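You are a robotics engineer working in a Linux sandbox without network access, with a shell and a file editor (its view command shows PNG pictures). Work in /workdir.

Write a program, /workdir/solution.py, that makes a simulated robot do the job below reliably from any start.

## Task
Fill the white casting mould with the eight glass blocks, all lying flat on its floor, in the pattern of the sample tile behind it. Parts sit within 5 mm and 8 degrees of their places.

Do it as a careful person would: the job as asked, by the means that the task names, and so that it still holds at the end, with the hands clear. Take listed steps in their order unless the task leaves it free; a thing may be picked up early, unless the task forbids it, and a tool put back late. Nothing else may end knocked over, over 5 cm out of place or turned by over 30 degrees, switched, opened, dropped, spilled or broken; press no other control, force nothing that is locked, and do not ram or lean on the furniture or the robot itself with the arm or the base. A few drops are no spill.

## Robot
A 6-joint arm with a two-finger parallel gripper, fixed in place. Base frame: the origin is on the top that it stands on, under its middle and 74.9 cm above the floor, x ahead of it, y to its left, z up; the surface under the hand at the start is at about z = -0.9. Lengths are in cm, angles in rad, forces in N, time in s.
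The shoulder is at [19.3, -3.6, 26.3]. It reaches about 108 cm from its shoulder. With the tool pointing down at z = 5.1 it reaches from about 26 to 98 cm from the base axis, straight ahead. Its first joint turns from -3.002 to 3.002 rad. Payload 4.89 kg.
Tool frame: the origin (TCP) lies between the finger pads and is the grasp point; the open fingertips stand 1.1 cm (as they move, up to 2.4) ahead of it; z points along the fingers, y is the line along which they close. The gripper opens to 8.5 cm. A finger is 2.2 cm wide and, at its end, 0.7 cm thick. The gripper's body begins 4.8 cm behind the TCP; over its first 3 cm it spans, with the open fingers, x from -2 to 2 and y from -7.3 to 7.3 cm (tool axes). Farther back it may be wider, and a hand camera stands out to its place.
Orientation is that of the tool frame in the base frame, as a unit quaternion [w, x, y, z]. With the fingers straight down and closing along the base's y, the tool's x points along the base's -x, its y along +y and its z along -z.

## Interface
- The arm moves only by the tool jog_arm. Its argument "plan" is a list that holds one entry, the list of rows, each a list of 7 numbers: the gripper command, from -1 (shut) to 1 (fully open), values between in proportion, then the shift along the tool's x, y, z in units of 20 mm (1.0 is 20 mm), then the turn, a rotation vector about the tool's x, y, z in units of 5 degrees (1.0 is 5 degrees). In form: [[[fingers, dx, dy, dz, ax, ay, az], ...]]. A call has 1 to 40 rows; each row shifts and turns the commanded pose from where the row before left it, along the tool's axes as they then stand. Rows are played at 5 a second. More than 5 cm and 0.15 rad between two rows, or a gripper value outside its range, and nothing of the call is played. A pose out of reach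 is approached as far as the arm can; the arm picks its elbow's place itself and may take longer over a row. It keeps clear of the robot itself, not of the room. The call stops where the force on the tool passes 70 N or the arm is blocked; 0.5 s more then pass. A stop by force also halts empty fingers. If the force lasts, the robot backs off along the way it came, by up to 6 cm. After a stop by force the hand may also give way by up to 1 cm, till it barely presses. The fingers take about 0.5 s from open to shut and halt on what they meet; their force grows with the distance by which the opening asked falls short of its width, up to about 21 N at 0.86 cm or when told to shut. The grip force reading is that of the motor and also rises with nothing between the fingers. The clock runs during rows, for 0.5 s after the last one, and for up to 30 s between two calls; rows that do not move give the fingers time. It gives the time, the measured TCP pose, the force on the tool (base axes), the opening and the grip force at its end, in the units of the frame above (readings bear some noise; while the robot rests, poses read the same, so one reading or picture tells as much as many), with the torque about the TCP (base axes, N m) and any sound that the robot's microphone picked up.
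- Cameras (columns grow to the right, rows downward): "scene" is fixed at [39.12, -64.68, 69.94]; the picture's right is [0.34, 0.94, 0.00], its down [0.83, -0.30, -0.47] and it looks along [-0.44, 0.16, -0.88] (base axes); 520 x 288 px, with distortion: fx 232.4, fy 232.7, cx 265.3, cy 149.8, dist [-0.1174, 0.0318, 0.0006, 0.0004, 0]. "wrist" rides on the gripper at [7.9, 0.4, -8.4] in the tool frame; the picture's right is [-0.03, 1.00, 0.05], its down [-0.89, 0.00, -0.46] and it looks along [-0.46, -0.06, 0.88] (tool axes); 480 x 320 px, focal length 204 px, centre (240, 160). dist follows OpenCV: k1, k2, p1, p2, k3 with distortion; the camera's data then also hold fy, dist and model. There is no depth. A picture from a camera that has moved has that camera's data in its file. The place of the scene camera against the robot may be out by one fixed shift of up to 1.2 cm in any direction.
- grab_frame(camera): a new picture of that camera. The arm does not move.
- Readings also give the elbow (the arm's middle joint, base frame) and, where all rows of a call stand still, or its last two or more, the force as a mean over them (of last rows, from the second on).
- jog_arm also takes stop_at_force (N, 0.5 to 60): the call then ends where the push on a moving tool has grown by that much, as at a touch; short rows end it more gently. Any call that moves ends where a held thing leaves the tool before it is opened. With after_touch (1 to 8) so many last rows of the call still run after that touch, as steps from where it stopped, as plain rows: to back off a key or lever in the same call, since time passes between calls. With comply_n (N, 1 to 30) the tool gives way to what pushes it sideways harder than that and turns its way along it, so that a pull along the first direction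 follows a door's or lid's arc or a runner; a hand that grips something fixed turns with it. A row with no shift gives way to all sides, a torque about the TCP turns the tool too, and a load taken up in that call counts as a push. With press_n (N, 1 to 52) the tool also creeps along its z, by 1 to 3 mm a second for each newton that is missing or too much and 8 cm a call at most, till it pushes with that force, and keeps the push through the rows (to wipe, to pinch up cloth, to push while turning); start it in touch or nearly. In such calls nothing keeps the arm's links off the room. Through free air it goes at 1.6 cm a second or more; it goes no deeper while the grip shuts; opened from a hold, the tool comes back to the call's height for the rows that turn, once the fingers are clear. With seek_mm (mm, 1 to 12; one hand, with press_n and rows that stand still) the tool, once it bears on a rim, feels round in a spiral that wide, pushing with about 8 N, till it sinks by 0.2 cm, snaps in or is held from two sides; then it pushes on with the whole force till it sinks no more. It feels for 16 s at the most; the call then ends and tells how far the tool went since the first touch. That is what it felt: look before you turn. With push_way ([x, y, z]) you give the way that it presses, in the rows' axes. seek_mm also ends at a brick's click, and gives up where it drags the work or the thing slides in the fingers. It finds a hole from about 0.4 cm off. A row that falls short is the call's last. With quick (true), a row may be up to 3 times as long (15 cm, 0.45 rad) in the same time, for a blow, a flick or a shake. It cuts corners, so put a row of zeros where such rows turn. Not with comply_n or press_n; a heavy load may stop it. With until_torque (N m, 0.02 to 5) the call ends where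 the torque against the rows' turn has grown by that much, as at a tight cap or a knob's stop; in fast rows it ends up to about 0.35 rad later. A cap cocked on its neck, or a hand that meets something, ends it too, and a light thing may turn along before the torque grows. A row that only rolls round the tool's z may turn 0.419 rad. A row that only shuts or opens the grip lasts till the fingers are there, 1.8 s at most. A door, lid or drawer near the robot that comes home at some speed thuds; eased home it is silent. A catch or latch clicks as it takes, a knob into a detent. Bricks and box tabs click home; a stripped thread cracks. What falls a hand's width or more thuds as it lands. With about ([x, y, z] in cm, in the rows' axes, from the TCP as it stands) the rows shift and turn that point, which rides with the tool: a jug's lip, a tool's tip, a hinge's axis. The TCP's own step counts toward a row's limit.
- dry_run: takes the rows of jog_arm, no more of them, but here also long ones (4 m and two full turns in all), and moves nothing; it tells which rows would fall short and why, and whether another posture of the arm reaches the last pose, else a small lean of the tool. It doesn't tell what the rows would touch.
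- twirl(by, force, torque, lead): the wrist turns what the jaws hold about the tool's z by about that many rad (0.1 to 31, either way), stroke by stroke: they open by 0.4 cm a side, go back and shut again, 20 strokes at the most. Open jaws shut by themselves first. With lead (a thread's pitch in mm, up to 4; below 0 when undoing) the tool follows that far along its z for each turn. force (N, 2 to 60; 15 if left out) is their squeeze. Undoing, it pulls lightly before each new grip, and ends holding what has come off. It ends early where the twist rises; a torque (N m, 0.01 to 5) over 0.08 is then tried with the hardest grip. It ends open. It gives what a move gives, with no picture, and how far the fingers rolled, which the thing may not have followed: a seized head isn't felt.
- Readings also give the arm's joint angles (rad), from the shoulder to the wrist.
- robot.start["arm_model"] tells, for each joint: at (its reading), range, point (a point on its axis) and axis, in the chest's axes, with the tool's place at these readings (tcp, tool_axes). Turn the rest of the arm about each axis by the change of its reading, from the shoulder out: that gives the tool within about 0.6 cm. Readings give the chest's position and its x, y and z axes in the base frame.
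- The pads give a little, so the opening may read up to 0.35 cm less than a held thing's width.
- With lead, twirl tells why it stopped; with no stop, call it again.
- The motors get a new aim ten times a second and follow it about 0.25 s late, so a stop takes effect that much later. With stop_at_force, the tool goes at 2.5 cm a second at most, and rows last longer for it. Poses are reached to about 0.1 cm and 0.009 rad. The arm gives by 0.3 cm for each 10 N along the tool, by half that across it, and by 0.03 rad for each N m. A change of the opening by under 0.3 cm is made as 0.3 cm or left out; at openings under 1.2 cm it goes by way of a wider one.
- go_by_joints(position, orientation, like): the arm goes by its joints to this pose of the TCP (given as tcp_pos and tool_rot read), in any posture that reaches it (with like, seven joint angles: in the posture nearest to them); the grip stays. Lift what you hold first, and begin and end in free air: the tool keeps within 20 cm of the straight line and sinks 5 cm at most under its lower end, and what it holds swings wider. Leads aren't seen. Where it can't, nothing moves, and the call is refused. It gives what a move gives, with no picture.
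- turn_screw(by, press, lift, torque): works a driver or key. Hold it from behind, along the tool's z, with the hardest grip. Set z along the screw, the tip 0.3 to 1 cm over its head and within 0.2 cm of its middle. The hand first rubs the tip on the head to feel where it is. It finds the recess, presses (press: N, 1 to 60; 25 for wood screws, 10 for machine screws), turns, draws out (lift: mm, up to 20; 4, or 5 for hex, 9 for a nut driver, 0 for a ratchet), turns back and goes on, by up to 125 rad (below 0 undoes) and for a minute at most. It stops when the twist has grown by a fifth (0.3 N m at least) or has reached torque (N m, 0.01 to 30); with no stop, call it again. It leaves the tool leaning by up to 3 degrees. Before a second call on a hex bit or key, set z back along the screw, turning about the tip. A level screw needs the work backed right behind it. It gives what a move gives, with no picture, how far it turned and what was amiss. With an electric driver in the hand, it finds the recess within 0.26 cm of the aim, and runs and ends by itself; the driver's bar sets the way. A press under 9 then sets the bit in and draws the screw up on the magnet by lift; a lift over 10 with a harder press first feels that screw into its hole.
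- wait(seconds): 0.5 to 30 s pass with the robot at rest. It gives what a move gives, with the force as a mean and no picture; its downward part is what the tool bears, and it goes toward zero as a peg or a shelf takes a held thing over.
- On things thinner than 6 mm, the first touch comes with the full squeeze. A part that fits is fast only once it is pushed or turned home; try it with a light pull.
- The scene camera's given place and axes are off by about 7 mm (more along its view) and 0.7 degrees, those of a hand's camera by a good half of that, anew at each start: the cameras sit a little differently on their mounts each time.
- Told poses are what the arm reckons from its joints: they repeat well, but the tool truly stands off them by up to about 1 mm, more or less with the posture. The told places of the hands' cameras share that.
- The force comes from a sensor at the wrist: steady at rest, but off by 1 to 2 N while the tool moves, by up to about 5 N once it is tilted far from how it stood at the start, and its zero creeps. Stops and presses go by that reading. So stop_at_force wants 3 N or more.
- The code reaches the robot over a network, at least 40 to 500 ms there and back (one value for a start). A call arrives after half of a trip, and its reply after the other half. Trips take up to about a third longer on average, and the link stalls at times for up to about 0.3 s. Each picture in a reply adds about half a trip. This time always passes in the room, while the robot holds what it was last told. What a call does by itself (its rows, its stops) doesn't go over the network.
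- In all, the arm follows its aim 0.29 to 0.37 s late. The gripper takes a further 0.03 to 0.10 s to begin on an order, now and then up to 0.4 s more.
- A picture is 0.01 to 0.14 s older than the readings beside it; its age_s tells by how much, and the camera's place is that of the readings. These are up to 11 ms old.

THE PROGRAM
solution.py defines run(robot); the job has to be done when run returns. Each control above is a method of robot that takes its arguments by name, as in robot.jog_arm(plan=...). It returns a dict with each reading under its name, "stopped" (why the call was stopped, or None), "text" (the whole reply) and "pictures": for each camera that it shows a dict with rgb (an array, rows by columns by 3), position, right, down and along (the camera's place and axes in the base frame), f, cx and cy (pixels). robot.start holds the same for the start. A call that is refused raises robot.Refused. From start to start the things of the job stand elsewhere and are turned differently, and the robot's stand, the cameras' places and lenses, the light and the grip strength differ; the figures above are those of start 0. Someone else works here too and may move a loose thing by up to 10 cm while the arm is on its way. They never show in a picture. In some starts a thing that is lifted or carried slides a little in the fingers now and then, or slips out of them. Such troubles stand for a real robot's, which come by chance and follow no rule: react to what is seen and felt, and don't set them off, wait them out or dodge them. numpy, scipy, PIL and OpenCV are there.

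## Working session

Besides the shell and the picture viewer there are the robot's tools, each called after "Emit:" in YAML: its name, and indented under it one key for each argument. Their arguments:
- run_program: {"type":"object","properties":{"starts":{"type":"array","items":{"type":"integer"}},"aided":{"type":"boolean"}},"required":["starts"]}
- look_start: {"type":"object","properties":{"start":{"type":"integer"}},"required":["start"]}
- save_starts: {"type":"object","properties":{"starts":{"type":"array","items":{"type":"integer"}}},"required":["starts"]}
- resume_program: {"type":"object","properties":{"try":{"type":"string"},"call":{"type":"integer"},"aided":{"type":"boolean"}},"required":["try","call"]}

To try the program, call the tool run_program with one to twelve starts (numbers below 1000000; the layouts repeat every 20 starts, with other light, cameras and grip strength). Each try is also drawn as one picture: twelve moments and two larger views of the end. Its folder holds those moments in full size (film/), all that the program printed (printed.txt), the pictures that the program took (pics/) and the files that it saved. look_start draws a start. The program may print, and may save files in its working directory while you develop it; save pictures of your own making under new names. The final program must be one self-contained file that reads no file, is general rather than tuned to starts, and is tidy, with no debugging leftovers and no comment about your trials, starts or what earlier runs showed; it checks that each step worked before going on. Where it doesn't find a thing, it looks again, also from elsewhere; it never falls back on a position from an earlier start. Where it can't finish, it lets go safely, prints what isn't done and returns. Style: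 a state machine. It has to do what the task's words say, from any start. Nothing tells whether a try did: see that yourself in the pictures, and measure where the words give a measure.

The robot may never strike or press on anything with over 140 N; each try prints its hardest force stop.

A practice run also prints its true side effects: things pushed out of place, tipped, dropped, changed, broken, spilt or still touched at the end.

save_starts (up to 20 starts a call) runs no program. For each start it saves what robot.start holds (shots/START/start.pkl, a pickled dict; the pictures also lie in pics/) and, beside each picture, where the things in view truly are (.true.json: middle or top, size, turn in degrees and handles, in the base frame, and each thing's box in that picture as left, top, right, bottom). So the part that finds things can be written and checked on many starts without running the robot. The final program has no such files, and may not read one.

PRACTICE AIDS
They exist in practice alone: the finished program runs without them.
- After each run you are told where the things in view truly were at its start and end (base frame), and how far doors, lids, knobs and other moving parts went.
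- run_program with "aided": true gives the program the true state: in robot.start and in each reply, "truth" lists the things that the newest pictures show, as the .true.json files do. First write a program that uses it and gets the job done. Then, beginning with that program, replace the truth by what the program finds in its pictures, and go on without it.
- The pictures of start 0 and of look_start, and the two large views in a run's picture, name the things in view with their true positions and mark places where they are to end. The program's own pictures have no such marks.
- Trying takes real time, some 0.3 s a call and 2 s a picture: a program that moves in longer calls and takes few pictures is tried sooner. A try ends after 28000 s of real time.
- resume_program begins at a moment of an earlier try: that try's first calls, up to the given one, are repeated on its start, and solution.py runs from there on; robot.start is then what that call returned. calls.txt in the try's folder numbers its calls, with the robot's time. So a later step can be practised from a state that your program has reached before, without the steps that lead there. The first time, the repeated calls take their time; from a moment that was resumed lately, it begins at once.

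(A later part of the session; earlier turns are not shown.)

```bash
cd /workdir && cat src/c_mould.py src/d_tile.py
```

```text
# ---------------------------------------------------------------- the mould

RING = np.array([[0, 1], [1, 2], [2, 3], [3, 0]])


def mould_numbers(mould):
    return [*mould.pos[:2], mould.yaw, mould.top, mould.side]


def mould_corners(x):
    mould = mould_solid(*x[:5])
    return np.vstack([mould.face(), mould.face(scale=MOULD_MOUTH)])


def mould_edges(x, view):
    return np.vstack([RING, RING + 4]), np.arange(8) < 4


def spot_moulds(view, centre, radius, sides):
    """White square rims in the view, within a radius of a point at rim height; the likeliest first."""
    step = 0.3
    points = grid(centre, radius + 10, step)
    evidence = view.sample(view.whiteness(), points)
    best = np.full(evidence.shape, -1.0)
    shape = np.zeros((*evidence.shape, 2))
    for yaw, side in product(np.radians(np.arange(0, 90, 5)), sides):
        square = SQUARE @ turn(yaw * UP)[:2, :2].T
        mouth, rim, beyond = (stencil(square * s, step, 0.85 * side) for s in (MOULD_MOUTH * side, side, side + 2))
        score = match(evidence, rim - mouth, beyond - rim)
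        shape[score > best] = yaw, side
        best = np.maximum(best, score)
    peaks = np.argwhere((best == ndimage.maximum_filter(best, 41)) & (best > 0.25))
    peaks = sorted(map(tuple, peaks), key=lambda peak: -best[peak])
    return [mould_solid(*points[peak][:2], shape[peak][0], centre[2], shape[peak][1]) for peak in peaks]


def fit_mould(views, mould, reaches=(6, 3, 2), resize=0.0, blockers=()):
    x, support = fit_edges(views, mould_corners, mould_edges, mould_numbers(mould),
                           [0.5, 0.5, 0.05, 0, resize], reaches, blockers)
    return mould_solid(*x), support


def has_glass_nearby(view, mould):
    points = grid(mould.pos, 30, 0.5)
    return sum((view.sample(view.glass(colour, shaded=True), points) > 0.5).sum() > 15 for colour in GLASS) >= 5


def is_hollow(view, mould):
    """Whether the rim has an inner edge, which tells the mould from a plain slab."""
    _, in_sight, shown = find_edges(view, mould_corners(mould_numbers(mould))[RING + 4], 2, ())
    return shown.sum() > max(24, 0.7 * in_sight.sum())


def calibrate(views, mould, rim_known):
    """Fit the mould and the error of the camera's mount together, to views from many sides."""
    camera = views[0].camera

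    def corners(x):
        camera.error = x[5:]
        return mould_corners(x)

    spread = [1, 1, 0.1, 0 if rim_known else 2, 1] + [0.4] * 3 + [0.007] * 3
    x, support = fit_edges(views, corners, mould_edges, [*mould_numbers(mould), *camera.error], spread,
                           (10, 6, 4, 2.5, 1.5, 1.5))
    camera.error = x[5:]
    return mould_solid(*x[:5]), support


# ---------------------------------------------------------------- the sample tile

def tile_cells(view):
    """A mask of each colour's cell, in a patch that holds them all; None if there is no such patch."""
    labels = np.stack([view.glass(colour) > 0.5 for colour in COLOURS]) & ~view.mask(view.hand, 3)
    vividness = np.prod(view.hsv()[1:], 0)
    for _ in range(2):  # the second time without the tile's board, which is like a dull orange
        count, patches = cv2.connectedComponents(cv2.dilate(labels.any(0).astype(np.uint8), np.ones((4, 4), np.uint8)))
        areas = np.array([np.bincount(patches[label], minlength=count) for label in labels]).min(0)
        if areas.max() < 15:
            return None
        labels &= patches == areas.argmax()
        labels[COLOURS.index("orange")] &= vividness > 0.63 * np.median(vividness[labels[COLOURS.index("yellow")]])
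    return np.array([largest_part(label) for label in labels])


def middle_pixel(mask):
    return np.argwhere(mask).mean(0)[::-1]


def largest_part(mask):
    _, parts = cv2.connectedComponents(mask.astype(np.uint8), connectivity=4)
    return mask & (parts == np.bincount(parts[mask], minlength=1).argmax())


def triangulate(views, pixels):
    rays = np.array([view.rays(pixel) for view, pixel in zip(views, pixels)])
    across = np.eye(3) - rays[:, :, None] * rays[:, None]
    return np.linalg.lstsq(across.sum(0), sum(a @ view.eye for a, view in zip(across, views)), rcond=None)[0]


def outline_edges(x, view):
    return RING, np.ones(4, bool)


def guess_tile(views, mould):
    """Roughly where the tile stands: at about its own height, leaning back and facing the mould."""
    side = PATTERN_SIDE * mould.side
    places = []
    for view in views:
        cells = tile_cells(view)
        if cells is not None:
            ray = view.rays(middle_pixel(cells.any(0)))
            places.append(view.eye + ray * (mould.bottom + side - view.eye[2]) / min(ray[2], -0.01))
    places = [place for place in places if length(place - mould.pos) < 55]
    if not places:
        return None
    place = np.median(places, 0)
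    return Solid(SQUARE * side, 0.0, place, turn((bearing(place - mould.pos) - np.pi / 2) * UP) @ turn([1.0, 0, 0]))


def locate_tile(views, side):
    """The tile's face as a flat solid, x to its right and y up it; None unless two views agree on it."""
    sightings = [(view, masks) for view in views if (masks := tile_cells(view)) is not None]
    if len(sightings) < 2:
        return None, 0.0
    views, masks = zip(*sightings)
    cells = np.array([triangulate(views, map(middle_pixel, cell)) for cell in zip(*masks)])
    normal = np.linalg.svd(cells - cells.mean(0))[2][2]
    normal *= np.sign(normal @ (views[0].eye - cells.mean(0)))
    right = unit(np.cross(UP, normal))
    rot = np.column_stack([right, np.cross(normal, right), normal])
    points = grid(cells.mean(0), side, 0.15, *rot.T[:2])
    evidence = np.mean([view.sample(masks.any(0), points) for view, masks in sightings], 0)
    inner, face, beyond = (stencil(SQUARE * (side + extra), 0.15, 0.7 * side) for extra in (-3, 0, 3))
    score = match(evidence, face - inner, beyond - face)
    rough = Solid(SQUARE * side, 0.0, points.reshape(-1, 3)[score.argmax()], rot)

    def tile(x):
        return replace(rough.moved(x[:3], x[3:6]), outline=SQUARE * x[6])

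    x, support = fit_edges(views, lambda x: tile(x).face(), outline_edges, [0] * 6 + [side],
                           [1] * 3 + [0.1] * 3 + [0.1], (1.6, 1.6, 1.3, 1.3))
    return tile(x), support


def four_corners(mask):
    outline = hull(np.argwhere(mask)[:, ::-1]).astype(np.float32)
    for tolerance in range(2, 40):
        simple = cv2.approxPolyDP(outline, tolerance, True)[:, 0]
        if len(simple) <= 4:
            return simple.astype(int) if len(simple) == 4 else None
    return None


def squared_up(outline):
    """A cell with its nearly level or upright sides made so."""
    normals, _ = side_lines(outline)
    straight = np.abs(normals).max(1) > np.cos(np.radians(6))
    normals[straight] = np.round(normals[straight])
    return outline_of(normals, (normals * (outline + np.roll(outline, -1, 0)) / 2).sum(1))


def read_pattern(views, tile):
    """The four-sided cell of each colour on a tile of side 1, or None if they don't fill it."""
    points = grid(tile.pos, 0.49 * tile.side, 0.06, *tile.rot.T[:2])
    shown = [[view.sample(mask, points) for mask in masks] for view in views if (masks := tile_cells(view)) is not None]
    cores = np.array([largest_part(ndimage.binary_opening(like > len(shown) / 2.5, iterations=4)) for like in np.nansum(shown, 0)])
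    if not cores.any((1, 2)).all():
        return None
    owner = np.argmin([ndimage.distance_transform_edt(~core) for core in cores], 0)
    pattern = {}
    for index, colour in enumerate(COLOURS):
        corners = four_corners(owner == index)
        if corners is None:
            return None
        rough = ((points[corners[:, 1], corners[:, 0]] - tile.pos) @ tile.rot[:, :2]).ravel()
        on_rim = np.abs(rough) > 0.46 * tile.side
        x, _ = fit_edges(views, lambda x: tile.pos + x.reshape(4, 2) @ tile.rot[:, :2].T, outline_edges,
                         np.where(on_rim, np.sign(rough) * tile.side / 2, rough), 0.5 * ~on_rim, (4, 3, 2, 1.5))
        pattern[colour] = squared_up(x.reshape(4, 2) / tile.side)
    area = sum(cv2.contourArea(cell.astype(np.float32)) for cell in pattern.values())
    overlap = -min(gap(*pair) for pair in combinations(pattern.values(), 2))
    return pattern if abs(area - 1) < 0.007 and overlap < 0.012 else None
```

```bash
cd /workdir && cat src/e_block.py src/f_room.py
```

```text
# ---------------------------------------------------------------- the blocks

def block_homes(pattern, mould):
    """Each block where it belongs, in the mould's frame. Its parallel sides run along its own x."""
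    homes = {}
    height = BLOCK_HEIGHT * mould.side
    for colour, cell in pattern.items():
        normals, offsets = side_lines(cell * PATTERN_SIDE * mould.side)
        outline = outline_of(normals, offsets - BLOCK_PLAY)
        across = normals[(normals * np.roll(normals, 2, 0)).sum(1).argmin()]
        rot = turn(wrap(bearing(across) - np.pi / 2, np.pi) * UP)
        middle = at_height(centroid(outline), mould.height / 2 - MOULD_DEPTH * mould.side + height / 2)
        homes[colour] = Solid((outline - middle[:2]) @ rot[:2, :2], height, middle, rot)
    return homes


@lru_cache(16)
def block_evidence(view, colour):
    """How much each pixel looks like this block's top, which may glare, and its side, which may be dark."""
    glare = (view.rgb > np.minimum(1.05 * view.camera.white, 245)).all(2).astype(np.float32)
    top = np.maximum(view.glass(colour), 0.65 * cv2.dilate(glare, np.ones((3, 3), np.uint8)))
    return top, np.max([top, 0.85 * view.glass(colour, shaded=True), 0.6 * ramp(view.hsv()[2], 0.4, 0.3)], 0)


def likeness(views, colour, block, others):
    """How well the block's silhouette is filled with its colour and is not surrounded by it, up to 1."""
    scores, weights = [], []
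    for view in views:
        free = ~view.mask(view.hand, 3)
        inside = free & (view.depth([block]) < view.depth(others))
        around = free & view.mask([block.grown(0.6)], 2) & ~view.mask([block], 2)
        if inside.sum() > 30 and around.any() and view.covers(view.project(block.corners())).sum() >= 6:
            top, side = block_evidence(view, colour)
            scores.append(side[inside].mean() - 2 * (top[around] > 0.7).mean())
            weights.append(inside.sum())
    return np.average(scores, weights=weights) if scores else 0.0


def fit_block(views, block, spread, reaches, others):
    """Fit a block's pose to the edges; spread is for its shift along, then its turn about, the base's axes."""
    def posed(x, shape=block.grown(-BLOCK_BEVEL)):
        return shape.moved(x[:3], x[3:] @ block.rot)

    x, support = fit_edges(views, lambda x: posed(x).corners(), lambda x, view: posed(x).edges_seen(view.eye),
                           np.zeros(6), spread, reaches, others)
    return posed(x, block), support


def nearest_views(views, point):
    def remoteness(view):
        hidden = not view.covers(view.project(point), 20) or any(s.grown(0.8).hides(view.eye, point) for s in view.hand)
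        return length(view.eye - point) + 100 * hidden
    return sorted(views, key=remoteness)[:3]


def colour_spots(views, colour, centre, radius, levels):
    """The likeliest places of a lump of this colour, at some levels over a patch round a point."""
    step = 0.4
    points = np.array([grid(centre + level * UP, radius + 5, step) for level in levels])
    core, disc = (stencil(SQUARE * side, step, 5) for side in (3, 9))
    layers = np.array([view.sample(np.mean(block_evidence(view, colour), 0), np.vstack(points)) for view in views])
    evidence = (np.nansum(layers, 0) + 0.05) / (np.isfinite(layers).sum(0) + 0.2)
    lumps = np.array([match(level, core, disc - core) for level in evidence.reshape(points.shape[:3])])
    peaks = (lumps == ndimage.maximum_filter(lumps, 13)) & (lumps > max(0.15, 0.4 * lumps.max()))
    return points[peaks][np.argsort(-lumps[peaks])[:3]]


def silhouette_scorer(view, colour, shape, spot, others):
    """A function that tells, for many poses at once, by how many cm2 the block's silhouette fits its colour."""
    distance = length(spot - view.eye)
    top, side = block_evidence(view, colour)
    behind = view.depth(others) - distance
    gain = np.where(np.isfinite(behind) & (side < 0.7), np.minimum(side, 0.45), side) - 0.45
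    gain *= np.where(gain < 0, ramp(behind, -1.5, 1.0), 1) * ~view.mask(view.hand, 3)
    sums = np.pad(np.cumsum(gain, 1) - gain / 2, ((1, 1), (0, 0))).astype(np.float32)
    sums -= sums.take([int(view.project(spot)[0])], 1, mode="clip")
    normals, offsets = shape.planes()
    share = np.linspace(1 / 16, 15 / 16, 8)[:, None]

    def score(corners, pos, rots):
        facing = ((view.eye - pos)[:, None] @ rots)[:, 0] @ normals.T > offsets
        sense = facing[:, EDGES[:, 3]].astype(int) - facing[:, EDGES[:, 2]]
        first, last = np.moveaxis(view.project(corners)[:, EDGES[:, :2]], 2, 0)
        along = (first[:, :, None] + share * (last - first)[:, :, None] + [0, 1]).reshape(len(pos), -1, 2)
        values = cv2.remap(sums, along.astype(np.float32), None, cv2.INTER_LINEAR, borderMode=cv2.BORDER_REPLICATE)
        area = (sense * values.reshape(*sense.shape, -1).mean(2) * (last - first)[..., 1]).sum(1)
        return area * (distance / view.focal[0]) ** 2
    return score


def rough_poses(views, colour, home, spot, table, others, flat):
    """Poses of the block near a spot, flat or any way up, found by hill climbing from many sides."""
    rng = np.random.default_rng(0)
    shape = replace(home, pos=np.zeros(3), rot=np.eye(3))
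    scorers = [silhouette_scorer(view, colour, shape, spot, others) for view in views]
    nearby = [table_solid(table)] + [other for other in others if room_round(spot[None], [other]) < 5]

    def score(pos, rots):
        corners = pos[:, None] + shape.corners() @ np.swapaxes(rots, 1, 2)
        fit = np.mean([scorer(corners, pos, rots) for scorer in scorers], 0)
        if flat:
            return fit
        rims = np.concatenate([corners, corners[:, EDGES[:, :2]].mean(2)], 1)
        return fit + 3 * np.minimum(room_round(rims, nearby) + 0.15, 0)

    rots = Rotation.from_rotvec(np.radians(np.arange(0, 360, 10))[:, None] * UP).as_matrix()
    if not flat:
        rots = np.vstack([rots, Rotation.from_quat(rng.normal(size=(220, 4))).as_matrix()])
    pos = np.tile(spot, (len(rots), 1))
    best = score(pos, rots)
    for size in np.geomspace(1, 0.1, 40 if flat else 120):
        step = size * rng.normal(size=(len(pos), 6)) * ([0.6, 0.6, 0, 0, 0, 0.15] if flat else [0.4] * 3 + [0.2] * 3)
        new_pos, new_rots = pos + step[:, :3], Rotation.from_rotvec(step[:, 3:]).as_matrix() @ rots
        trial = score(new_pos, new_rots)
        better = trial > best
        pos[better], rots[better], best[better] = new_pos[better], new_rots[better], trial[better]
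    poses = []
    for index in np.argsort(-best)[:(best > 0.75 * best.max()).sum()]:
        if len(poses) < 8 and all(length(turn_vector(rots[index] @ pose.rot.T)) > 0.3 for pose in poses):
            poses.append(replace(home, pos=pos[index], rot=rots[index]))
    return poses


def rested(block, table, others):
    """The block with its lowest face laid level on whatever is under it."""
    normals, _ = block.planes()
    block = replace(block, rot=turn(turn_between(normals[normals[:, 2].argmin()], -UP)) @ block.rot)
    level = max([table] + [other.top for other in others if gap(block.footprint(), other.footprint()) < -0.35])
    return block.moved((level - block.bottom) * UP)


def find_block(views, colour, home, centre, radius, others, flat):
    """The block within a radius of a point on the table, and how well the views bear it out, up to 2.

    If flat, it is only looked for lying on the table the right way up.
    """
    found = []
    for spot in colour_spots(views, colour, centre, radius, [home.height / 2] if flat else np.arange(1.0, 6.0)):
        near = nearest_views(views, spot)
        for block in rough_poses(near, colour, home, spot, centre[2], others, flat):
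            if not flat:
                block, score = confirm_block(near, colour, block, others, flat=False)
                if any(gap(block.footprint(), other.footprint()) < 0.2 for other in others):
                    found.append((block, score - 0.06))
                block = rested(block, centre[2], others)
            found.append(confirm_block(near, colour, block, others, flat=True))
    return max(found, key=lambda find: find[1] - 0.015 * find[0].tilt, default=(None, 0.0))


def confirm_block(views, colour, rough, others, flat):
    block, support = fit_block(views, rough, [0.3, 0.3, 0, 0, 0, 0.1] if flat else [0.3] * 3 + [0.1] * 3, (5, 3, 2), others)
    return block, support + likeness(views, colour, block, others)

# ---------------------------------------------------------------- the arm's shape, and room for it
# A pose is six numbers: the TCP, the heading (where the hand's camera looks), and the lean of the
# tool about its own x and y.

SHOULDER = np.array([6.0, 0.0, 26.3])
UPPER_ARM, FOREARM, WRIST_OFFSET, WRIST_LINK, TOOL_LENGTH = 42.5, 39.2, 13.4, 10.0, 24.2
WRIST_RADIUS = 5.5
ROLL_LIMIT = 2.96
HAND_BALLS = np.array([  # x, y, z and radius in the tool frame: fingers, links, palm, stem, camera
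    *[(0, y, 0.8, 1.5) for y in (-2.8, 2.8)], *[(0, y, -2.8, 2.0) for y in (-4, 4)],
    *[(0, y, -6.6, 2.3) for y in (-4.8, -2, 2, 4.8)], *[(0, 0, z, 4.4) for z in (-10.5, -15, -19.5)],
    *[(8.3, y, -9.8, 2.8) for y in (-1, 1)], (5.0, 0, -12.5, 2.5)])
LOAD_BALLS = np.array([(x, 0, 2.0, 2.4) for x in (-1.8, 1.8)])


def axes_of(pose):
    back = -toward(pose[3])
    return np.column_stack([back, np.cross(back, UP), -UP]) @ turn([pose[4], pose[5], 0])


def pose_of(pos, axes):
    """The pose with these tool axes, its heading taken within the roll range of the wrist."""
    swing = turn_between(-UP, axes[:, 2])
    upright = turn(-swing) @ axes
    swivel = arm_bearing(pos - TOOL_LENGTH * axes[:, 2])
    return np.r_[pos, swivel + wrap(bearing(-upright[:, 0]) - swivel), (swing @ upright)[:2]]


def pointing(pos, heading, lean=0.0):
    return pose_of(pos, axes_of([0, 0, 0, heading, 0, lean]))


def placing(held, block):
    """The pose that brings a block, held so in the tool frame, to this place."""
    axes = block.rot @ held.rot.T
    return pose_of(block.pos - axes @ held.pos, axes)


def shifted(pose, shift):
    return np.r_[pose[:3] + shift, pose[3:]]


def arm_bearing(wrist):
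    out = (wrist - SHOULDER)[:2]
    return bearing(out) - np.arcsin(min(WRIST_OFFSET / length(out), 1))


def wrist_points(pose):
    """The last three joints of the arm, from the tool inward."""
    along = axes_of(pose)[:, 2]
    wrist = pose[:3] - TOOL_LENGTH * along
    sideways = toward(arm_bearing(wrist) + np.pi / 2)
    knuckle = wrist - WRIST_LINK * unit(np.cross(along, sideways))
    return np.array([wrist, knuckle, knuckle - WRIST_OFFSET * sideways])


def bulk(pose):
    """Middles and radii of balls that enclose the hand behind the fingers, and the wrist with its caps."""
    balls = HAND_BALLS[HAND_BALLS[:, 2] < -5]
    return np.vstack([pose[:3] + balls[:, :3] @ axes_of(pose).T, wrist_points(pose)]), np.r_[balls[:, 3] + 0.3, [8.0] * 3]


def overreach(pose):
    return length(wrist_points(pose)[2] - SHOULDER) - (UPPER_ARM + FOREARM - 1.2)


def roll(pose):
    return abs(arm_bearing(wrist_points(pose)[0]) - pose[3])


def in_reach(pose):
    return overreach(pose) < 0 and length((wrist_points(pose)[0] - SHOULDER)[:2]) > 29 and roll(pose) < ROLL_LIMIT


def steps_along(waypoints, stride, swing=0.14):
    """Poses along straight legs, the first one left out."""
    poses = []
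    for a, b in zip(waypoints, waypoints[1:]):
        count = int(np.ceil(max(length(b[:3] - a[:3]) / stride, length(b[3:] - a[3:]) / swing) - 1e-6))
        poses.extend(np.linspace(a, b, count + 1)[1:])
    return poses


def bare_table(view, tint, low_things):
    """Pixels that surely show the table or the low things on it: one wide, smooth area of the table's tint."""
    smooth = np.log(cv2.GaussianBlur(view.rgb, (0, 0), 1.0) + 12)
    slope = length(np.concatenate(np.gradient(smooth, axis=(0, 1)), -1))
    shade = (smooth - tint).mean(2)
    leeway = max(0.08, 0.73 * np.std(tint - np.log(view.camera.white + 12)))
    tinted = (length(smooth - tint - shade[..., None]) < leeway) & (shade > -1.0) & (shade < 0.55)
    plain = tinted & (slope < max(0.025, 3 * np.median(np.r_[0, slope[tinted]])))
    plain |= view.mask([thing.grown(0.7) for thing in low_things], 3)
    core = ndimage.binary_erosion(plain & ~view.mask(view.hand, 6), iterations=4, border_value=1)
    return ndimage.binary_dilation(largest_part(core), iterations=4)


class Room:
    """The space over the table that tall things may take up: all that the views did not see through."""

    def __init__(self, views, centre, low_things, tile):
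        self.ground = ground = grid(centre, ROOM_RADIUS, 1.0)
        shown = np.array([view.sample(np.log(cv2.blur(view.rgb, (3, 3)) + 12), ground) for view in views])
        tint = np.nanmedian(shown[:, length(ground - centre) < 25].reshape(-1, 3), 0)
        board = replace(tile, outline=(SQUARE * [1.4, 1.6] - [0, 0.1]) * tile.side)
        bare = [np.where(view.mask([board], 2), np.nan, bare_table(view, tint, low_things)) for view in views]
        votes = np.array([[view.sample(mask, ground + z * UP) for z in range(ROOM_HEIGHT)] for view, mask in zip(views, bare)])
        seen_through = (votes > 0.9).sum(0) >= np.maximum(2, 0.45 * np.isfinite(votes).sum(0))
        heights = ndimage.grey_closing((~np.logical_or.accumulate(seen_through)).sum(0), 3).astype(float)
        for thing in low_things:
            normals, offsets = side_lines(thing.footprint())
            heights[(ground[..., :2] @ normals.T - offsets).max(-1) < 3] = 0
        heights = ndimage.grey_opening(heights, 3)
        heights = np.where(length(ground[..., :2]) < STAND_RADIUS, np.minimum(heights, STAND_HEIGHT), heights)
        ahead = np.cross(UP, tile.rot[:, 0])
        along, across = (ground - tile.pos) @ ahead, (ground - tile.pos) @ tile.rot[:, 0]
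        easel = (np.abs(across) < 0.72 * tile.side) & (np.abs(along) < 0.68 * tile.side)
        slope = np.minimum(tile.pos[2] + along * np.tan(tile.tilt), tile.top + 1) - centre[2]
        heights = np.where(np.hypot(along, across) < tile.side, np.minimum(heights, slope.max()), heights)
        heights[easel] = np.maximum(slope, 0)[easel]
        self.heights = heights
        self.distance = ndimage.distance_transform_edt(np.arange(ROOM_HEIGHT + 12)[:, None, None] >= heights) - 0.5

    def free(self, points):
        """How far each point is from the nearest thing."""
        cells = np.moveaxis((points - self.ground[0, 0])[..., ::-1], -1, 0)
        return ndimage.map_coordinates(self.distance, cells, order=1, mode="nearest")

    def clearance(self, pose, loaded):
        """The room round the hand and the wrist. Want of it counts double for the wrist, which feels nothing."""
        balls = np.vstack([LOAD_BALLS, HAND_BALLS]) if loaded else HAND_BALLS
        hand = (self.free(pose[:3] + balls[:, :3] @ axes_of(pose).T) - balls[:, 3]).min()
        joints = wrist_points(pose)
        forearm = joints[2] + 10 * unit(SHOULDER + 10 * UP - joints[2])
        wrist = self.free(np.vstack([joints, (joints[1:] + joints[:-1]) / 2, forearm])).min() - WRIST_RADIUS
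        return min(hand, wrist, 2 * wrist)
```

```bash
cd /workdir && cat src/g_arm.py src/h_plan.py
```

```text
# ---------------------------------------------------------------- moving

def opening_command(opening):
    return float(np.clip(2 * opening / FULL_OPENING - 1, -1, 1))


class Slipped(Exception):
    """The load has left the fingers."""


class Arm:
    """Moves the tool through poses, keeping track of the pose that the robot was last told."""

    def __init__(self, robot):
        self.robot = robot
        self.reading = robot.start
        self.aim = self.pose
        self.fingers = 1.0
        self.load = None        # what the fingers hold, in the tool frame
        self.camera = Camera()
        self.mounts = []
        self.room = None
        self.view_of(robot.start)

    @property
    def pose(self):
        axes = Rotation.from_quat(np.roll(self.reading["tool_rot"], -1)).as_matrix()
        return pose_of(np.array(self.reading["tcp_pos"], float), axes)

    @property
    def opening(self):
        return self.reading["grip_width"]

    @property
    def mount(self):
        """The told place and axes of the hand's camera in the tool frame, averaged over all readings."""
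        mean = np.mean(self.mounts, 0)
        return mean[:, 0], Rotation.from_matrix(mean[:, 1:]).as_matrix()

    def view_of(self, reply):
        view = View(reply["pictures"]["wrist"], self.camera)
        self.mounts.append(axes_of(self.pose).T @ np.column_stack([view.told_eye - self.pose[:3], view.told_axes]))
        view.hand = [part.carried(*self.tool_in(view)) for part in finger_solids(self.opening)]
        return view

    def tool_in(self, view):
        """The TCP and the tool's axes at the time of a view."""
        place, axes = self.mount
        rot = view.told_axes @ axes.T
        return view.told_eye - rot @ place, rot

    def look(self):
        return self.view_of(self.robot.grab_frame(camera="wrist"))

    def looking(self, eye, target):
        """The pose that puts the camera at a place, with a target in sight just short of the fingers."""
        place, axes = self.mount
        sight = target - eye
        lean = np.arccos(axes[2, 2]) - np.arccos(-unit(sight)[2]) - 0.12
        rot = axes_of([0, 0, 0, bearing(sight), 0, lean])
        return pose_of(eye - rot @ place, rot)

    def rows(self, poses):
        rows = []
        for a, b in zip([self.aim, *poses], poses):
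            back = axes_of(a).T
            rows.append(np.r_[self.fingers, back @ (b - a)[:3] / 2, np.degrees(turn_vector(back @ axes_of(b))) / 5].tolist())
        return rows

    def play(self, poses, **options):
        """Go through the poses, one to a row. False if the arm was stopped or fell short."""
        for first in range(0, len(poses), MAX_ROWS):
            chunk = poses[first:first + MAX_ROWS]
            self.reading = self.robot.jog_arm(plan=[self.rows(chunk)], **options)
            miss = self.pose - chunk[-1]
            arrived = not self.reading["stopped"] and length(miss[:3]) < 0.8 and length(miss[3:]) < 0.06
            self.aim = chunk[-1] + 0.25 * miss if arrived else self.pose
            if self.load is not None and self.opening < 0.8:
                raise Slipped
            if not arrived:
                return False
        return True

    def move(self, *waypoints, stride=3.0):
        return self.play(steps_along([self.aim, *waypoints], stride) + [waypoints[-1]])

    def feel(self, goal, force=5.0, stride=0.2):
        """Move slowly, and stop at a touch. True if the way was free."""
        return self.play(steps_along([self.aim, goal], stride, 0.03) + [goal], stop_at_force=force)

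    def rise(self, height, stride=3.0):
        return self.move(shifted(self.aim, height * UP), stride=stride)

    def drag(self, goal):
        """Move slowly while pressing lightly on what the fingers touch."""
        self.play([self.aim] * 3 + steps_along([self.aim, goal], 0.1, 0.03) + [goal] * 2, press_n=3)
        self.aim = self.pose

    def grip(self, opening):
        self.fingers = opening_command(opening)
        self.play([self.aim] * 3)

    def passable(self, waypoints):
        poses = steps_along([self.aim, *waypoints], 12.0, 0.5)[:MAX_ROWS - 1] + [waypoints[-1]]
        return "every row is in reach" in self.robot.dry_run(plan=[self.rows(poses)])["text"]

    def clearance(self, pose):
        return np.inf if self.room is None else self.room.clearance(pose, loaded=self.load is not None)

    def strain(self, pose):
        """How near a pose is to things and to the end of the wrist's roll; infinite if it won't do."""
        poses = [pose, shifted(pose, 5 * UP)]
        if not all(map(in_reach, poses)) or roll(pose) > ROLL_LIMIT - 0.12:
            return np.inf
        clearance = min(map(self.clearance, poses))
        return 4 * max(MARGIN - clearance, 0) + 8 * max(-clearance, 0) + 0.2 * roll(pose) if clearance > -9 else np.inf

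    def hanging(self, pose):
        """How far the fingers, their load, the camera or the wrist hang below the TCP at a pose."""
        middles, radii = bulk(pose)
        ahead = pose[2] - 2.6 if self.load is None else self.load.carried(pose[:3], axes_of(pose)).bottom
        return pose[2] - min(ahead, *(middles[:, 2] - radii))

    def routes(self, goal, floor):
        """Ways to a pose that stay over a height, each with a cost for being high or roundabout."""
        start = self.aim
        lowest = max(min(start[2], goal[2]), floor + max(map(self.hanging, np.linspace(start, goal, 7))))
        sideways = toward(bearing(goal - start) + np.pi / 2)
        for rise, detour, turned in product((0, 4, 9, 15, 24), (0, 7, -7, 14, -14, 22, -22), (0.5, 0.0, 1.0, None)):
            ends = [np.r_[pose[:2], max(pose[2], min(lowest + rise, CRUISE + 2)), pose[3:]] for pose in (start, goal)]
            ends = [shifted(pose, -max(overreach(pose), 0) * 1.3 * toward(bearing(pose[:3] - SHOULDER))) for pose in ends]
            middle = (ends[0] + ends[1])[:3] / 2 + detour * sideways
            bends = [np.r_[middle, start[3:] + share * (goal - start)[3:]] for share in ((0, 1) if turned is None else (turned,))]
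            yield 2 * rise + abs(detour) + 3 * (turned != 0.5), [ends[0], *bends, ends[1], goal]

    def travel(self, goal, floor):
        """Go to a pose by the best way that is in reach and clear of the room's things; by feel where it is tight."""
        least = max(min(MARGIN, self.clearance(self.aim), self.clearance(goal)), -9) - MARGIN
        queue = [(cost, number, way, None) for number, (cost, way) in enumerate(self.routes(goal, floor))]
        heapify(queue)
        refusals = 0
        while queue and refusals < 8 and in_reach(goal):
            cost, number, way, clearance = heappop(queue)
            if clearance is None:
                room = np.array([self.clearance(pose) for pose in [*steps_along([self.aim, *way], 2.0, 0.2), goal]])
                if room.min() > least:
                    heappush(queue, (cost + 2 * (np.maximum(MARGIN - room, 0) ** 2).sum(), number, way, room.min()))
            elif not self.passable(way):
                refusals += 1
            elif clearance > 0.3:
                return self.move(*way)
            else:
                return self.play(steps_along([self.aim, *way], 1.0) + [goal], stop_at_force=8)
        return False

# ---------------------------------------------------------------- grips and slots

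@dataclass
class Grip:
    pose: np.ndarray
    held: Solid     # the block in the tool frame, once the fingers have shut on it
    width: float
    opening: float
    exact: bool     # square to the block and shallow, so that the block can go into the mould
    cost: float


@lru_cache(64)
def pad_points(inner, outer):
    """Points that fill the space which the fingers sweep between two openings, in the tool frame."""
    tip = fingertip(inner)
    return np.array([(x, sign * y, tip - back) for back, thick in ((0, 0.7), (0.5, 0.7), (1.1, 1.4), (2.2, 1.4), (3.5, 1.4))
                     for x in np.linspace(-1.1, 1.1, 7) for y in np.linspace(inner / 2 + 0.1, outer / 2 + thick, 5)
                     for sign in (1, -1)])


def mould_parts(mould):
    """The mould's floor and four walls."""
    outer, inner, rim = mould.side / 2, MOULD_INSIDE * mould.side / 2, mould.height / 2
    floor = box([-outer, -outer, -rim], [outer, outer, rim - MOULD_DEPTH * mould.side])
    walls = [box([inner, -outer, -rim], [outer, outer, rim]).carried(np.zeros(3), turn(n * np.pi / 2 * UP)) for n in range(4)]
    return [part.carried(mould.pos, mould.rot) for part in [floor, *walls]]


def pinches(block):
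    """Middle, direction and width, in the block's frame, of a pinch by its sides, its faces and its ends."""
    normals, offsets = side_lines(block.outline)
    xs = np.sort(block.outline[:, 0])
    middle_y = (block.outline[:, 1].min() + block.outline[:, 1].max()) / 2
    lowest, highest = xs[1] + 1.15 + 0.45 * (xs[1] - xs[0] > 0.3), xs[2] - 1.15 - 0.45 * (xs[3] - xs[2] > 0.3)
    x = np.clip(0, lowest, highest) if lowest < highest else (lowest + highest) / 2
    left, right = normals[:, 0].argmin(), normals[:, 0].argmax()
    along = unit(normals[right] - normals[left])
    reach = [(offsets[i] + 1.1 * abs(normals[i] @ (along[::-1] * [1, -1]))) / abs(normals[i] @ along) for i in (left, right)]
    return {"sides": (np.array([x, middle_y, 0]), np.array([0.0, 1.0, 0.0]), block.side),
            "faces": (np.zeros(3), UP, block.height),
            "ends": (at_height(along * (reach[1] - reach[0]) / 2, 0), at_height(along, 0), sum(reach))}


def best_lean(held):
    """The lean of the tool that brings a held block nearest to the right way up, and the tilt that is left."""
    up = held.rot[:, 2]
    lean = np.array([-np.arcsin(np.clip(up[1], -0.35, 0.35)), np.arctan2(up[0], -up[2])])
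    lean[1] = np.clip(lean[1] if lean[1] > -2.6 else np.pi, LEANS.min(), LEANS.max())
    return lean, held.carried(np.zeros(3), axes_of([0, 0, 0, 0, *lean])).tilt


def hand_is_clear(pose, obstacles):
    middles, radii = bulk(pose)
    return (room_round(middles[:, None], obstacles) > radii).all()


def grips(block, depth, obstacles):
    """The grips on a block that leave the hand clear of the obstacles; depth is that of an exact one, if any.

    In a skewed grip, the block turns square to the fingers as they shut.
    """
    found = []
    normals, offsets = block.planes()
    obstacles = [thing for thing in obstacles if room_round(block.pos[None], [thing]) < 18]
    for (kind, (middle, closing, width)), sign, lean, skew in product(pinches(block).items(), (1, -1), LEANS, SKEWS):
        middle, closing = block.pos + block.rot @ middle, sign * block.rot @ closing
        if abs(closing[2]) > 0.72 or (skew and kind == "ends"):
            continue
        down = unit(closing * closing[2] - UP)
        square = np.column_stack([np.cross(closing, down), closing, down]) @ turn([0, lean, 0])
        axes, span = turn(skew * down) @ square, (width + 2.2 * abs(np.sin(skew))) / np.cos(skew)
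        rate = -normals @ square[:, 2]
        surface = ((offsets - normals @ middle)[rate > 1e-6] / rate[rate > 1e-6]).min()
        exact = kind == "sides" and lean == skew == 0 and depth is not None
        for bite, spare in product((depth,) if exact else (1.7, 1.4, 1.1, 0.9, 0.7, 0.5), (1.8, 1.2, 0.7)):
            ahead = bite - surface - fingertip(width)
            pos, held = middle + ahead * axes[:, 2], block.relative(middle + ahead * square[:, 2], square)
            if span + spare <= FULL_OPENING and room_round(pos + pad_points(width, span + spare) @ axes.T, obstacles) > 0.12:
                cost = (1.8 - spare + 4 * length(turn_between(-UP, axes[:, 2])) + 3 * (kind == "ends") + 10 * abs(skew)
                        + (0 if exact else 3 * (1.7 - bite)) + 12 * max(best_lean(held)[1] - 0.2, 0))
                found.append(Grip(pose_of(pos, axes), held, width, span + spare, exact, cost))
                break
    return [grip for grip in found if hand_is_clear(grip.pose, obstacles)]


def walls_touched(home, mould):
    """Which wall the block borders along the mould's x and y: -1, 1 or 0 for none."""
    outline = home.footprint()
    return (outline.max(0) > 0.38 * mould.side).astype(int) - (outline.min(0) < -0.38 * mould.side)


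def filling_order(homes, mould):
    """Blocks that have a wall beside one finger go first, while there is still room for the other.

    Of these, the corner blocks come last: they slide in like wedges.
    """
    def rank(colour):
        walls = walls_touched(homes[colour], mould)
        return abs(walls @ homes[colour].rot[:2, 1]) < 0.5, np.abs(walls).sum(), -homes[colour].pos[1].round()
    return sorted(homes, key=rank)


def against_walls(home, mould):
    """The block moved out against its walls, which leaves the most room for the others."""
    play = MOULD_INSIDE * mould.side / 2 + WALL_PUSH - np.abs(home.footprint()).max(0)
    return home.moved(at_height(walls_touched(home, mould) * play, 0))


def way_in(home, neighbours, mould):
    """Where near its home a block can be lowered with the most room round it, in the mould's frame."""
    outline = home.footprint()
    inner = MOULD_INSIDE * mould.side / 2
    snug = (against_walls(home, mould).pos - home.pos)[:2]
    shifts = grid(np.zeros(3), 0.8, 0.025).reshape(-1, 3)[:, :2]
    room = inner - np.abs(outline + shifts[:, None]).max((1, 2))
    for neighbour in neighbours:
        normals, offsets = side_lines(hull((neighbour.footprint()[:, None] - outline).reshape(-1, 2)))
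        room = np.minimum(room, (shifts @ normals.T - offsets).max(1))
    best = (np.minimum(room, 0.3) - 0.03 * length(shifts - snug)).argmax()
    return home.moved(at_height(shifts[best], 0))
```

```bash
cd /workdir && sed -n 1,290p src/i_job.py
```

```text
# ---------------------------------------------------------------- the job

class Job:
    """The state machine. Each state is a method that returns the next state, or None at the end."""

    def __init__(self, robot):
        self.robot = robot
        self.arm = Arm(robot)
        self.mould = None
        self.tile = None
        self.pattern = None
        self.overviews = []     # views from high up, which show where there is room
        self.homes = {}         # colour: the block where it belongs, in the mould's frame
        self.seated = {}        # colour: the block as it was seen at home, in the mould's frame
        self.down = {}          # colour: whether the block was felt to be down on the mould's floor
        self.loose = {}         # colour: the block where it was last seen elsewhere
        self.colour = None      # the block that is being worked on
        self.grip = None
        self.misses = 0         # grasps that have failed in a row
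        self.used_spots = []
        self.visits = Counter()

    def run(self):
        state = self.find_mould
        while state is not None:
            self.visits[state.__name__, self.colour] += 1
            LOG(self.arm.reading["clock"], state.__name__, self.colour)
            try:
                state = state() if self.tries(state) < 40 else self.withdraw()
            except Slipped:
                state = self.lost
            except self.robot.Refused as refusal:
                print("Refused:", refusal)
                self.arm.aim = self.arm.pose
                state = None if state == self.withdraw else self.withdraw
        missing = [colour for colour in COLOURS if not self.down.get(colour)]
        print("Not done; not in place: " + ", ".join(missing) if missing else "All eight blocks lie in the mould.")

    def tries(self, state):
        """How often a state has been entered for the present block."""
        return self.visits[state.__name__, self.colour]

    # ---- what is where

    @property
    def table(self):
        return self.mould.bottom

    def in_room(self, solid):
        return solid.carried(self.mould.pos, self.mould.rot)

    def blocks(self, but=None):
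        placed = {colour: self.in_room(block) for colour, block in self.seated.items()}
        return [block for colour, block in {**placed, **self.loose}.items() if colour != but]

    def obstacles(self, but=None):
        return self.blocks(but) + mould_parts(self.mould)

    def lies_flat(self, block):
        return block.tilt < 0.01 and block.bottom < self.table + 0.2

    def strays(self):
        """The loose blocks that lie on or in the mould, the highest first."""
        inside = self.mould.grown(-0.8).footprint()
        return sorted((colour for colour, block in self.loose.items() if gap(block.footprint(), inside) < 0),
                      key=lambda colour: -self.loose[colour].top)

    def note(self, colour, block):
        """Keep where a block was seen: as seated if it lies flat at home, or else as loose."""
        self.seated.pop(colour, None)
        if block is not None:
            home, local = self.homes[colour], block.relative(self.mould.pos, self.mould.rot)
            self.loose[colour] = block
            if self.down.get(colour, True) and length(local.pos - home.pos) < 0.46 \
                    and length(turn_vector(local.rot @ home.rot.T)) < 0.12:
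                self.seated[colour] = local.laid_on(home.bottom)
                del self.loose[colour]
        if self.down.get(colour) and colour not in self.seated:
            del self.down[colour]

    def slot(self):
        """Where to lower the block, and where to slide it to, in the mould's frame."""
        home = self.homes[self.colour]
        neighbours = [block for colour, block in self.seated.items() if colour != self.colour]
        entry = way_in(home, neighbours, self.mould)
        return entry, entry if len(neighbours) == len(self.homes) - 1 else against_walls(home, self.mould)

    def face_mould(self, mould, yaw):
        """Take the mould's frame in the quarter turn nearest to a yaw."""
        self.mould = replace(mould, rot=turn((yaw + wrap(mould.yaw - yaw, np.pi / 2)) * UP))

    # ---- going and looking

    def travel(self, goal):
        """Go to a pose, passing over the mould and the blocks."""
        return self.arm.travel(goal, max(thing.top for thing in self.obstacles()) + 1.2)

    def look_from(self, poses):
        views = [self.arm.look() for pose in poses if self.travel(pose)]
        if self.arm.load is not None:
            for view in views:
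                view.hand.append(self.arm.load.carried(*self.arm.tool_in(view)))
        return views

    def look_round(self, centre, radii):
        """Views that look inward from a circle, in the order of the wrist's roll from its nearer end."""
        count = len(radii)
        headings = arm_bearing(centre) + (np.arange(count) + 0.5 - count / 2) * 2 * np.pi / (count + 0.4)
        poses = [pointing(centre - radius * toward(heading), heading) for heading, radius in zip(headings, radii)]
        poses = [pose for pose in poses if self.arm.clearance(pose) > 1]
        return self.look_from(poses if self.arm.aim[3] < headings.mean() else poses[::-1])

    def look_at(self, point, height):
        """Views of a point from three sides, from as little over a height as there is room for."""
        for rise, back, swing in product((0, 6, 12, 21), (0, 7, 14, 21), (0, 0.8, -0.8, 1.6, -1.6, 2.4, -2.4, 3.1)):
            heading = self.arm.aim[3] + swing
            poses = [pointing(at_height(point, self.table + height + rise) + turn(heading * UP) @ (ahead - back, across, 0), heading)
                     for ahead, across in ((1.5, -5.5), (-4, 0), (1.5, 5.5))]
            if back < rise + 3 and all(in_reach(pose) and self.arm.clearance(pose) > 1.5 for pose in poses):
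                views = self.look_from(poses)
                if len(views) >= 2:
                    return views
        return []

    def track_mould(self, views):
        """Bring the mould's pose up to date. Gives how far it has moved, or None if the views don't show it."""
        if not views:
            return None
        before = self.mould
        mould, support = fit_mould(views, before, blockers=self.blocks())
        if support < 0.85:
            spots = spot_moulds(views[len(views) // 2], at_height(before.pos, before.top), 14, [before.side])
            mould, support = best_of([(mould, support), *(fit_mould(views, spot) for spot in spots[:2])])
        LOG("  mould", mould.pos - self.mould.pos, np.degrees(wrap(mould.yaw - self.mould.yaw, np.pi / 2)), support)
        if support < 0.7:
            return None
        self.face_mould(mould, before.yaw)
        return apart(self.mould, before)

    def locate(self, views, colour, near, radius, tumbled=False):
        """Note where a block lies, flat on the table or also anyhow. Gives how well it shows, 0 for not at all."""
        home, others = self.homes[colour], self.obstacles(but=colour)
        finds = [(None, 1.2)]
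        if tumbled and self.down.get(colour, True):
            block, score = confirm_block(views, colour, self.in_room(self.seated.get(colour, home)), others, flat=True)
            finds.append((block, score + 0.22 * (score > 1.15)))
        if colour in self.loose and self.lies_flat(self.loose[colour]):
            finds.append(confirm_block(views, colour, self.loose[colour], others, flat=True))
        for flat in (True, False)[:1 + tumbled]:
            if best_of(finds)[1] < 1.7:
                finds.append(find_block(views, colour, home, at_height(near, self.table), radius, others, flat))
        block, score = best_of(finds)
        if colour not in self.seated or len(finds) > 2: LOG("  block", colour, score, None if block is None else (block.pos, np.degrees(block.yaw), np.degrees(block.tilt)))
        self.note(colour, block)
        return 0.0 if block is None else score

    # ---- states: getting to know the scene

    def find_mould(self):
        self.arm.move(np.r_[self.arm.aim[:2], CRUISE, self.arm.aim[3:]])
        if self.tries(self.find_mould) == 1:
            view = View(self.robot.start["pictures"]["scene"], Camera())
        elif self.tries(self.find_mould) <= 8:
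            self.arm.travel(pointing(self.arm.aim[:3], 0.9 * (self.tries(self.find_mould) - 2), -0.3), ROOM_HEIGHT)
            view = self.arm.look()
        else:
            return self.withdraw
        spots = spot_moulds(view, at_height(self.arm.aim, 2.0), 50, MOULD_SIDES[2::3])
        for spot in [spot for spot in spots[:3] if has_glass_nearby(view, spot)][:1]:
            heading = self.arm.aim[3]
            if not self.arm.travel(pointing(at_height(spot.pos, CRUISE) + 2 * toward(heading), heading), ROOM_HEIGHT):
                continue
            view = self.arm.look()
            for rough in spot_moulds(view, at_height(spot.pos, spot.top), 14, MOULD_SIDES)[:2]:
                mould, support = fit_mould([view], rough, (4, 2.5, 2), resize=1.0)
                if support > 0.8 and is_hollow(view, mould):
                    self.mould = mould
                    self.arm.camera.white = np.nanmedian(view.sample(view.rgb, grid(mould.pos, 4, 0.5)), (0, 1))
                    return self.survey
        return self.find_mould

    def survey(self):
        self.overviews = [self.arm.look(), *self.look_round(at_height(self.mould.pos, CRUISE), [16] * 8)]
        if len(self.overviews) >= 4:
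            mould, support = calibrate(self.overviews, self.mould, rim_known=False)
            LOG("  survey", len(self.overviews), mould_numbers(mould), support, self.arm.camera.error)
            if support > 0.85:
                self.mould = mould
                return self.read_sample
        self.arm.camera.error = np.zeros(6)
        return self.find_mould

    def read_sample(self):
        if self.tries(self.read_sample) > 6:
            return self.withdraw
        guess = self.tile or guess_tile(self.overviews, self.mould)
        if guess is None:
            return self.survey
        above = CRUISE + 3.5 - guess.pos[2]
        back = above * (1.0, 1.0, 0.75, 1.25, 0.6, 0.9)[self.tries(self.read_sample) - 1]
        eyes = [guess.pos + turn(guess.yaw * UP) @ (across, -back, above) for across in (-7, 0, 7)]
        views = self.look_from([self.arm.looking(eye, guess.pos) for eye in eyes])
        tile, support = locate_tile(views, PATTERN_SIDE * self.mould.side)
        self.tile = tile if support > 0.7 else None
        LOG("  tile", len(views), support, self.tile and (self.tile.pos, np.degrees(self.tile.yaw), np.degrees(self.tile.tilt), self.tile.side / PATTERN_SIDE / self.mould.side))
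        if support < 0.96 - 0.03 * self.tries(self.read_sample) or abs((eyes[1] - tile.pos) @ tile.rot[:, 0]) > 6:
            return self.read_sample
        self.pattern = read_pattern(views, tile)
        if self.pattern is None:
            return self.read_sample
        LOG("  pattern", PATTERN_ERROR(self.pattern))
        behind = unit(at_height(tile.pos - self.mould.pos, 0)) + toward(tile.yaw + np.pi / 2)
        self.face_mould(self.mould, bearing(behind) - np.pi / 2)
        return self.take_stock

    def take_stock(self):
        """Find the blocks, and the room that the other things leave for the arm."""
        self.homes = block_homes(self.pattern, self.mould)
        for colour in self.homes:
            self.locate(self.overviews, colour, self.mould.pos, 45)
        self.arm.room = Room(self.overviews, at_height(self.mould.pos, self.table), [self.mould, *self.blocks()], self.tile)
        return self.measure_mould

    def measure_mould(self):
        """Touch the mould's floor for its height, then fit the mould and the camera's mount from close by."""
        if self.tries(self.measure_mould) > 4:
            return self.withdraw
        arm = self.arm
        views = self.look_round(self.mould.pos + 20 * UP, [-2])
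        if self.track_mould(views) is None:
            return self.measure_mould
        floor = self.mould.top - MOULD_DEPTH * self.mould.side
        rise = (self.touch(at_height(self.mould.pos, floor), 1.6) - floor) * UP
        arm.rise(5)
        arm.grip(FULL_OPENING)
        views += self.look_round(self.mould.pos + 9 * UP, [-3, -5, -5, -3])
        if np.isnan(rise[2]) or len(views) < 4:
            return self.measure_mould
        before = arm.camera.error
        arm.camera.error = before + np.r_[rise @ views[0].told_axes, 0, 0, 0]
        mould, support = calibrate(views, self.mould.moved(rise), rim_known=True)
        LOG("  close", rise[2], mould_numbers(mould), support, arm.camera.error)
        if min(support, fit_mould(views[:1], mould, ())[1]) < 0.9:
            arm.camera.error = before
            return self.measure_mould
        self.mould = mould
        self.homes = block_homes(self.pattern, mould)
        for colour, block in self.loose.items():
            self.loose[colour] = replace(self.homes[colour], pos=block.pos, rot=block.rot).laid_on(self.table)
        return self.choose

    # ---- states: one block after another

    def choose(self):
        """Take the first block that still needs work: strays first, and then in the order of filling."""
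        for self.colour in self.strays() + filling_order(self.homes, self.mould):
            if self.colour not in self.seated:
                if self.tries(self.approach) < 20 and self.tries(self.scan) < 5:
                    return self.approach if self.colour in self.loose else self.scan
            elif self.colour not in self.down:
                return self.gauge
            elif len(self.seated) < len(self.homes) and self.tries(self.nudge) < 2:
                if apart(self.seated[self.colour], self.slot()[1]) > 0.4:
                    return self.nudge
        return self.withdraw

    def hemmed_in(self):
        """Whether blocks in the mould leave no room for a finger beside this one."""
        home = self.homes[self.colour]
        middle, _, width = pinches(home)["sides"]
        fingers = box(middle - [1.1, width / 2 + 1.2, 1], middle + [1.1, width / 2 + 1.2, 1]).carried(home.pos, home.rot)
        return any(gap(fingers.footprint(), self.homes[colour].footprint()) < -0.2 for colour in self.seated)

    def grips_on(self, block):
        """The grips that the arm can take on the block, the best first."""
        home = self.in_room(self.homes[self.colour])
        depth = (0.33 if self.hemmed_in() else 0.44) * block.height if self.lies_flat(block) else None
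        easiest = min(self.arm.strain(pointing(home.pos + 2.4 * UP, home.yaw + half)) for half in (0, np.pi))
        choices = []
        for grip in grips(block, depth, [table_solid(self.table), *self.obstacles(but=self.colour)]):
            onward = min(REGRIP_COST, self.arm.strain(placing(grip.held, home)) - easiest) if grip.exact else REGRIP_COST
            choices.append(replace(grip, exact=onward < REGRIP_COST, cost=grip.cost + self.arm.strain(grip.pose) + onward))
        return sorted((grip for grip in choices if np.isfinite(grip.cost)), key=lambda grip: grip.cost)

    def approach(self):
        """Stand over the block, ready to grip it, and see that it is still there."""
        arm, block, home = self.arm, self.loose[self.colour], self.in_room(self.homes[self.colour])
        if self.tries(self.nudge) < 3 + self.tries(self.insert) and apart(block, home) < 1.8:
            return self.nudge
```

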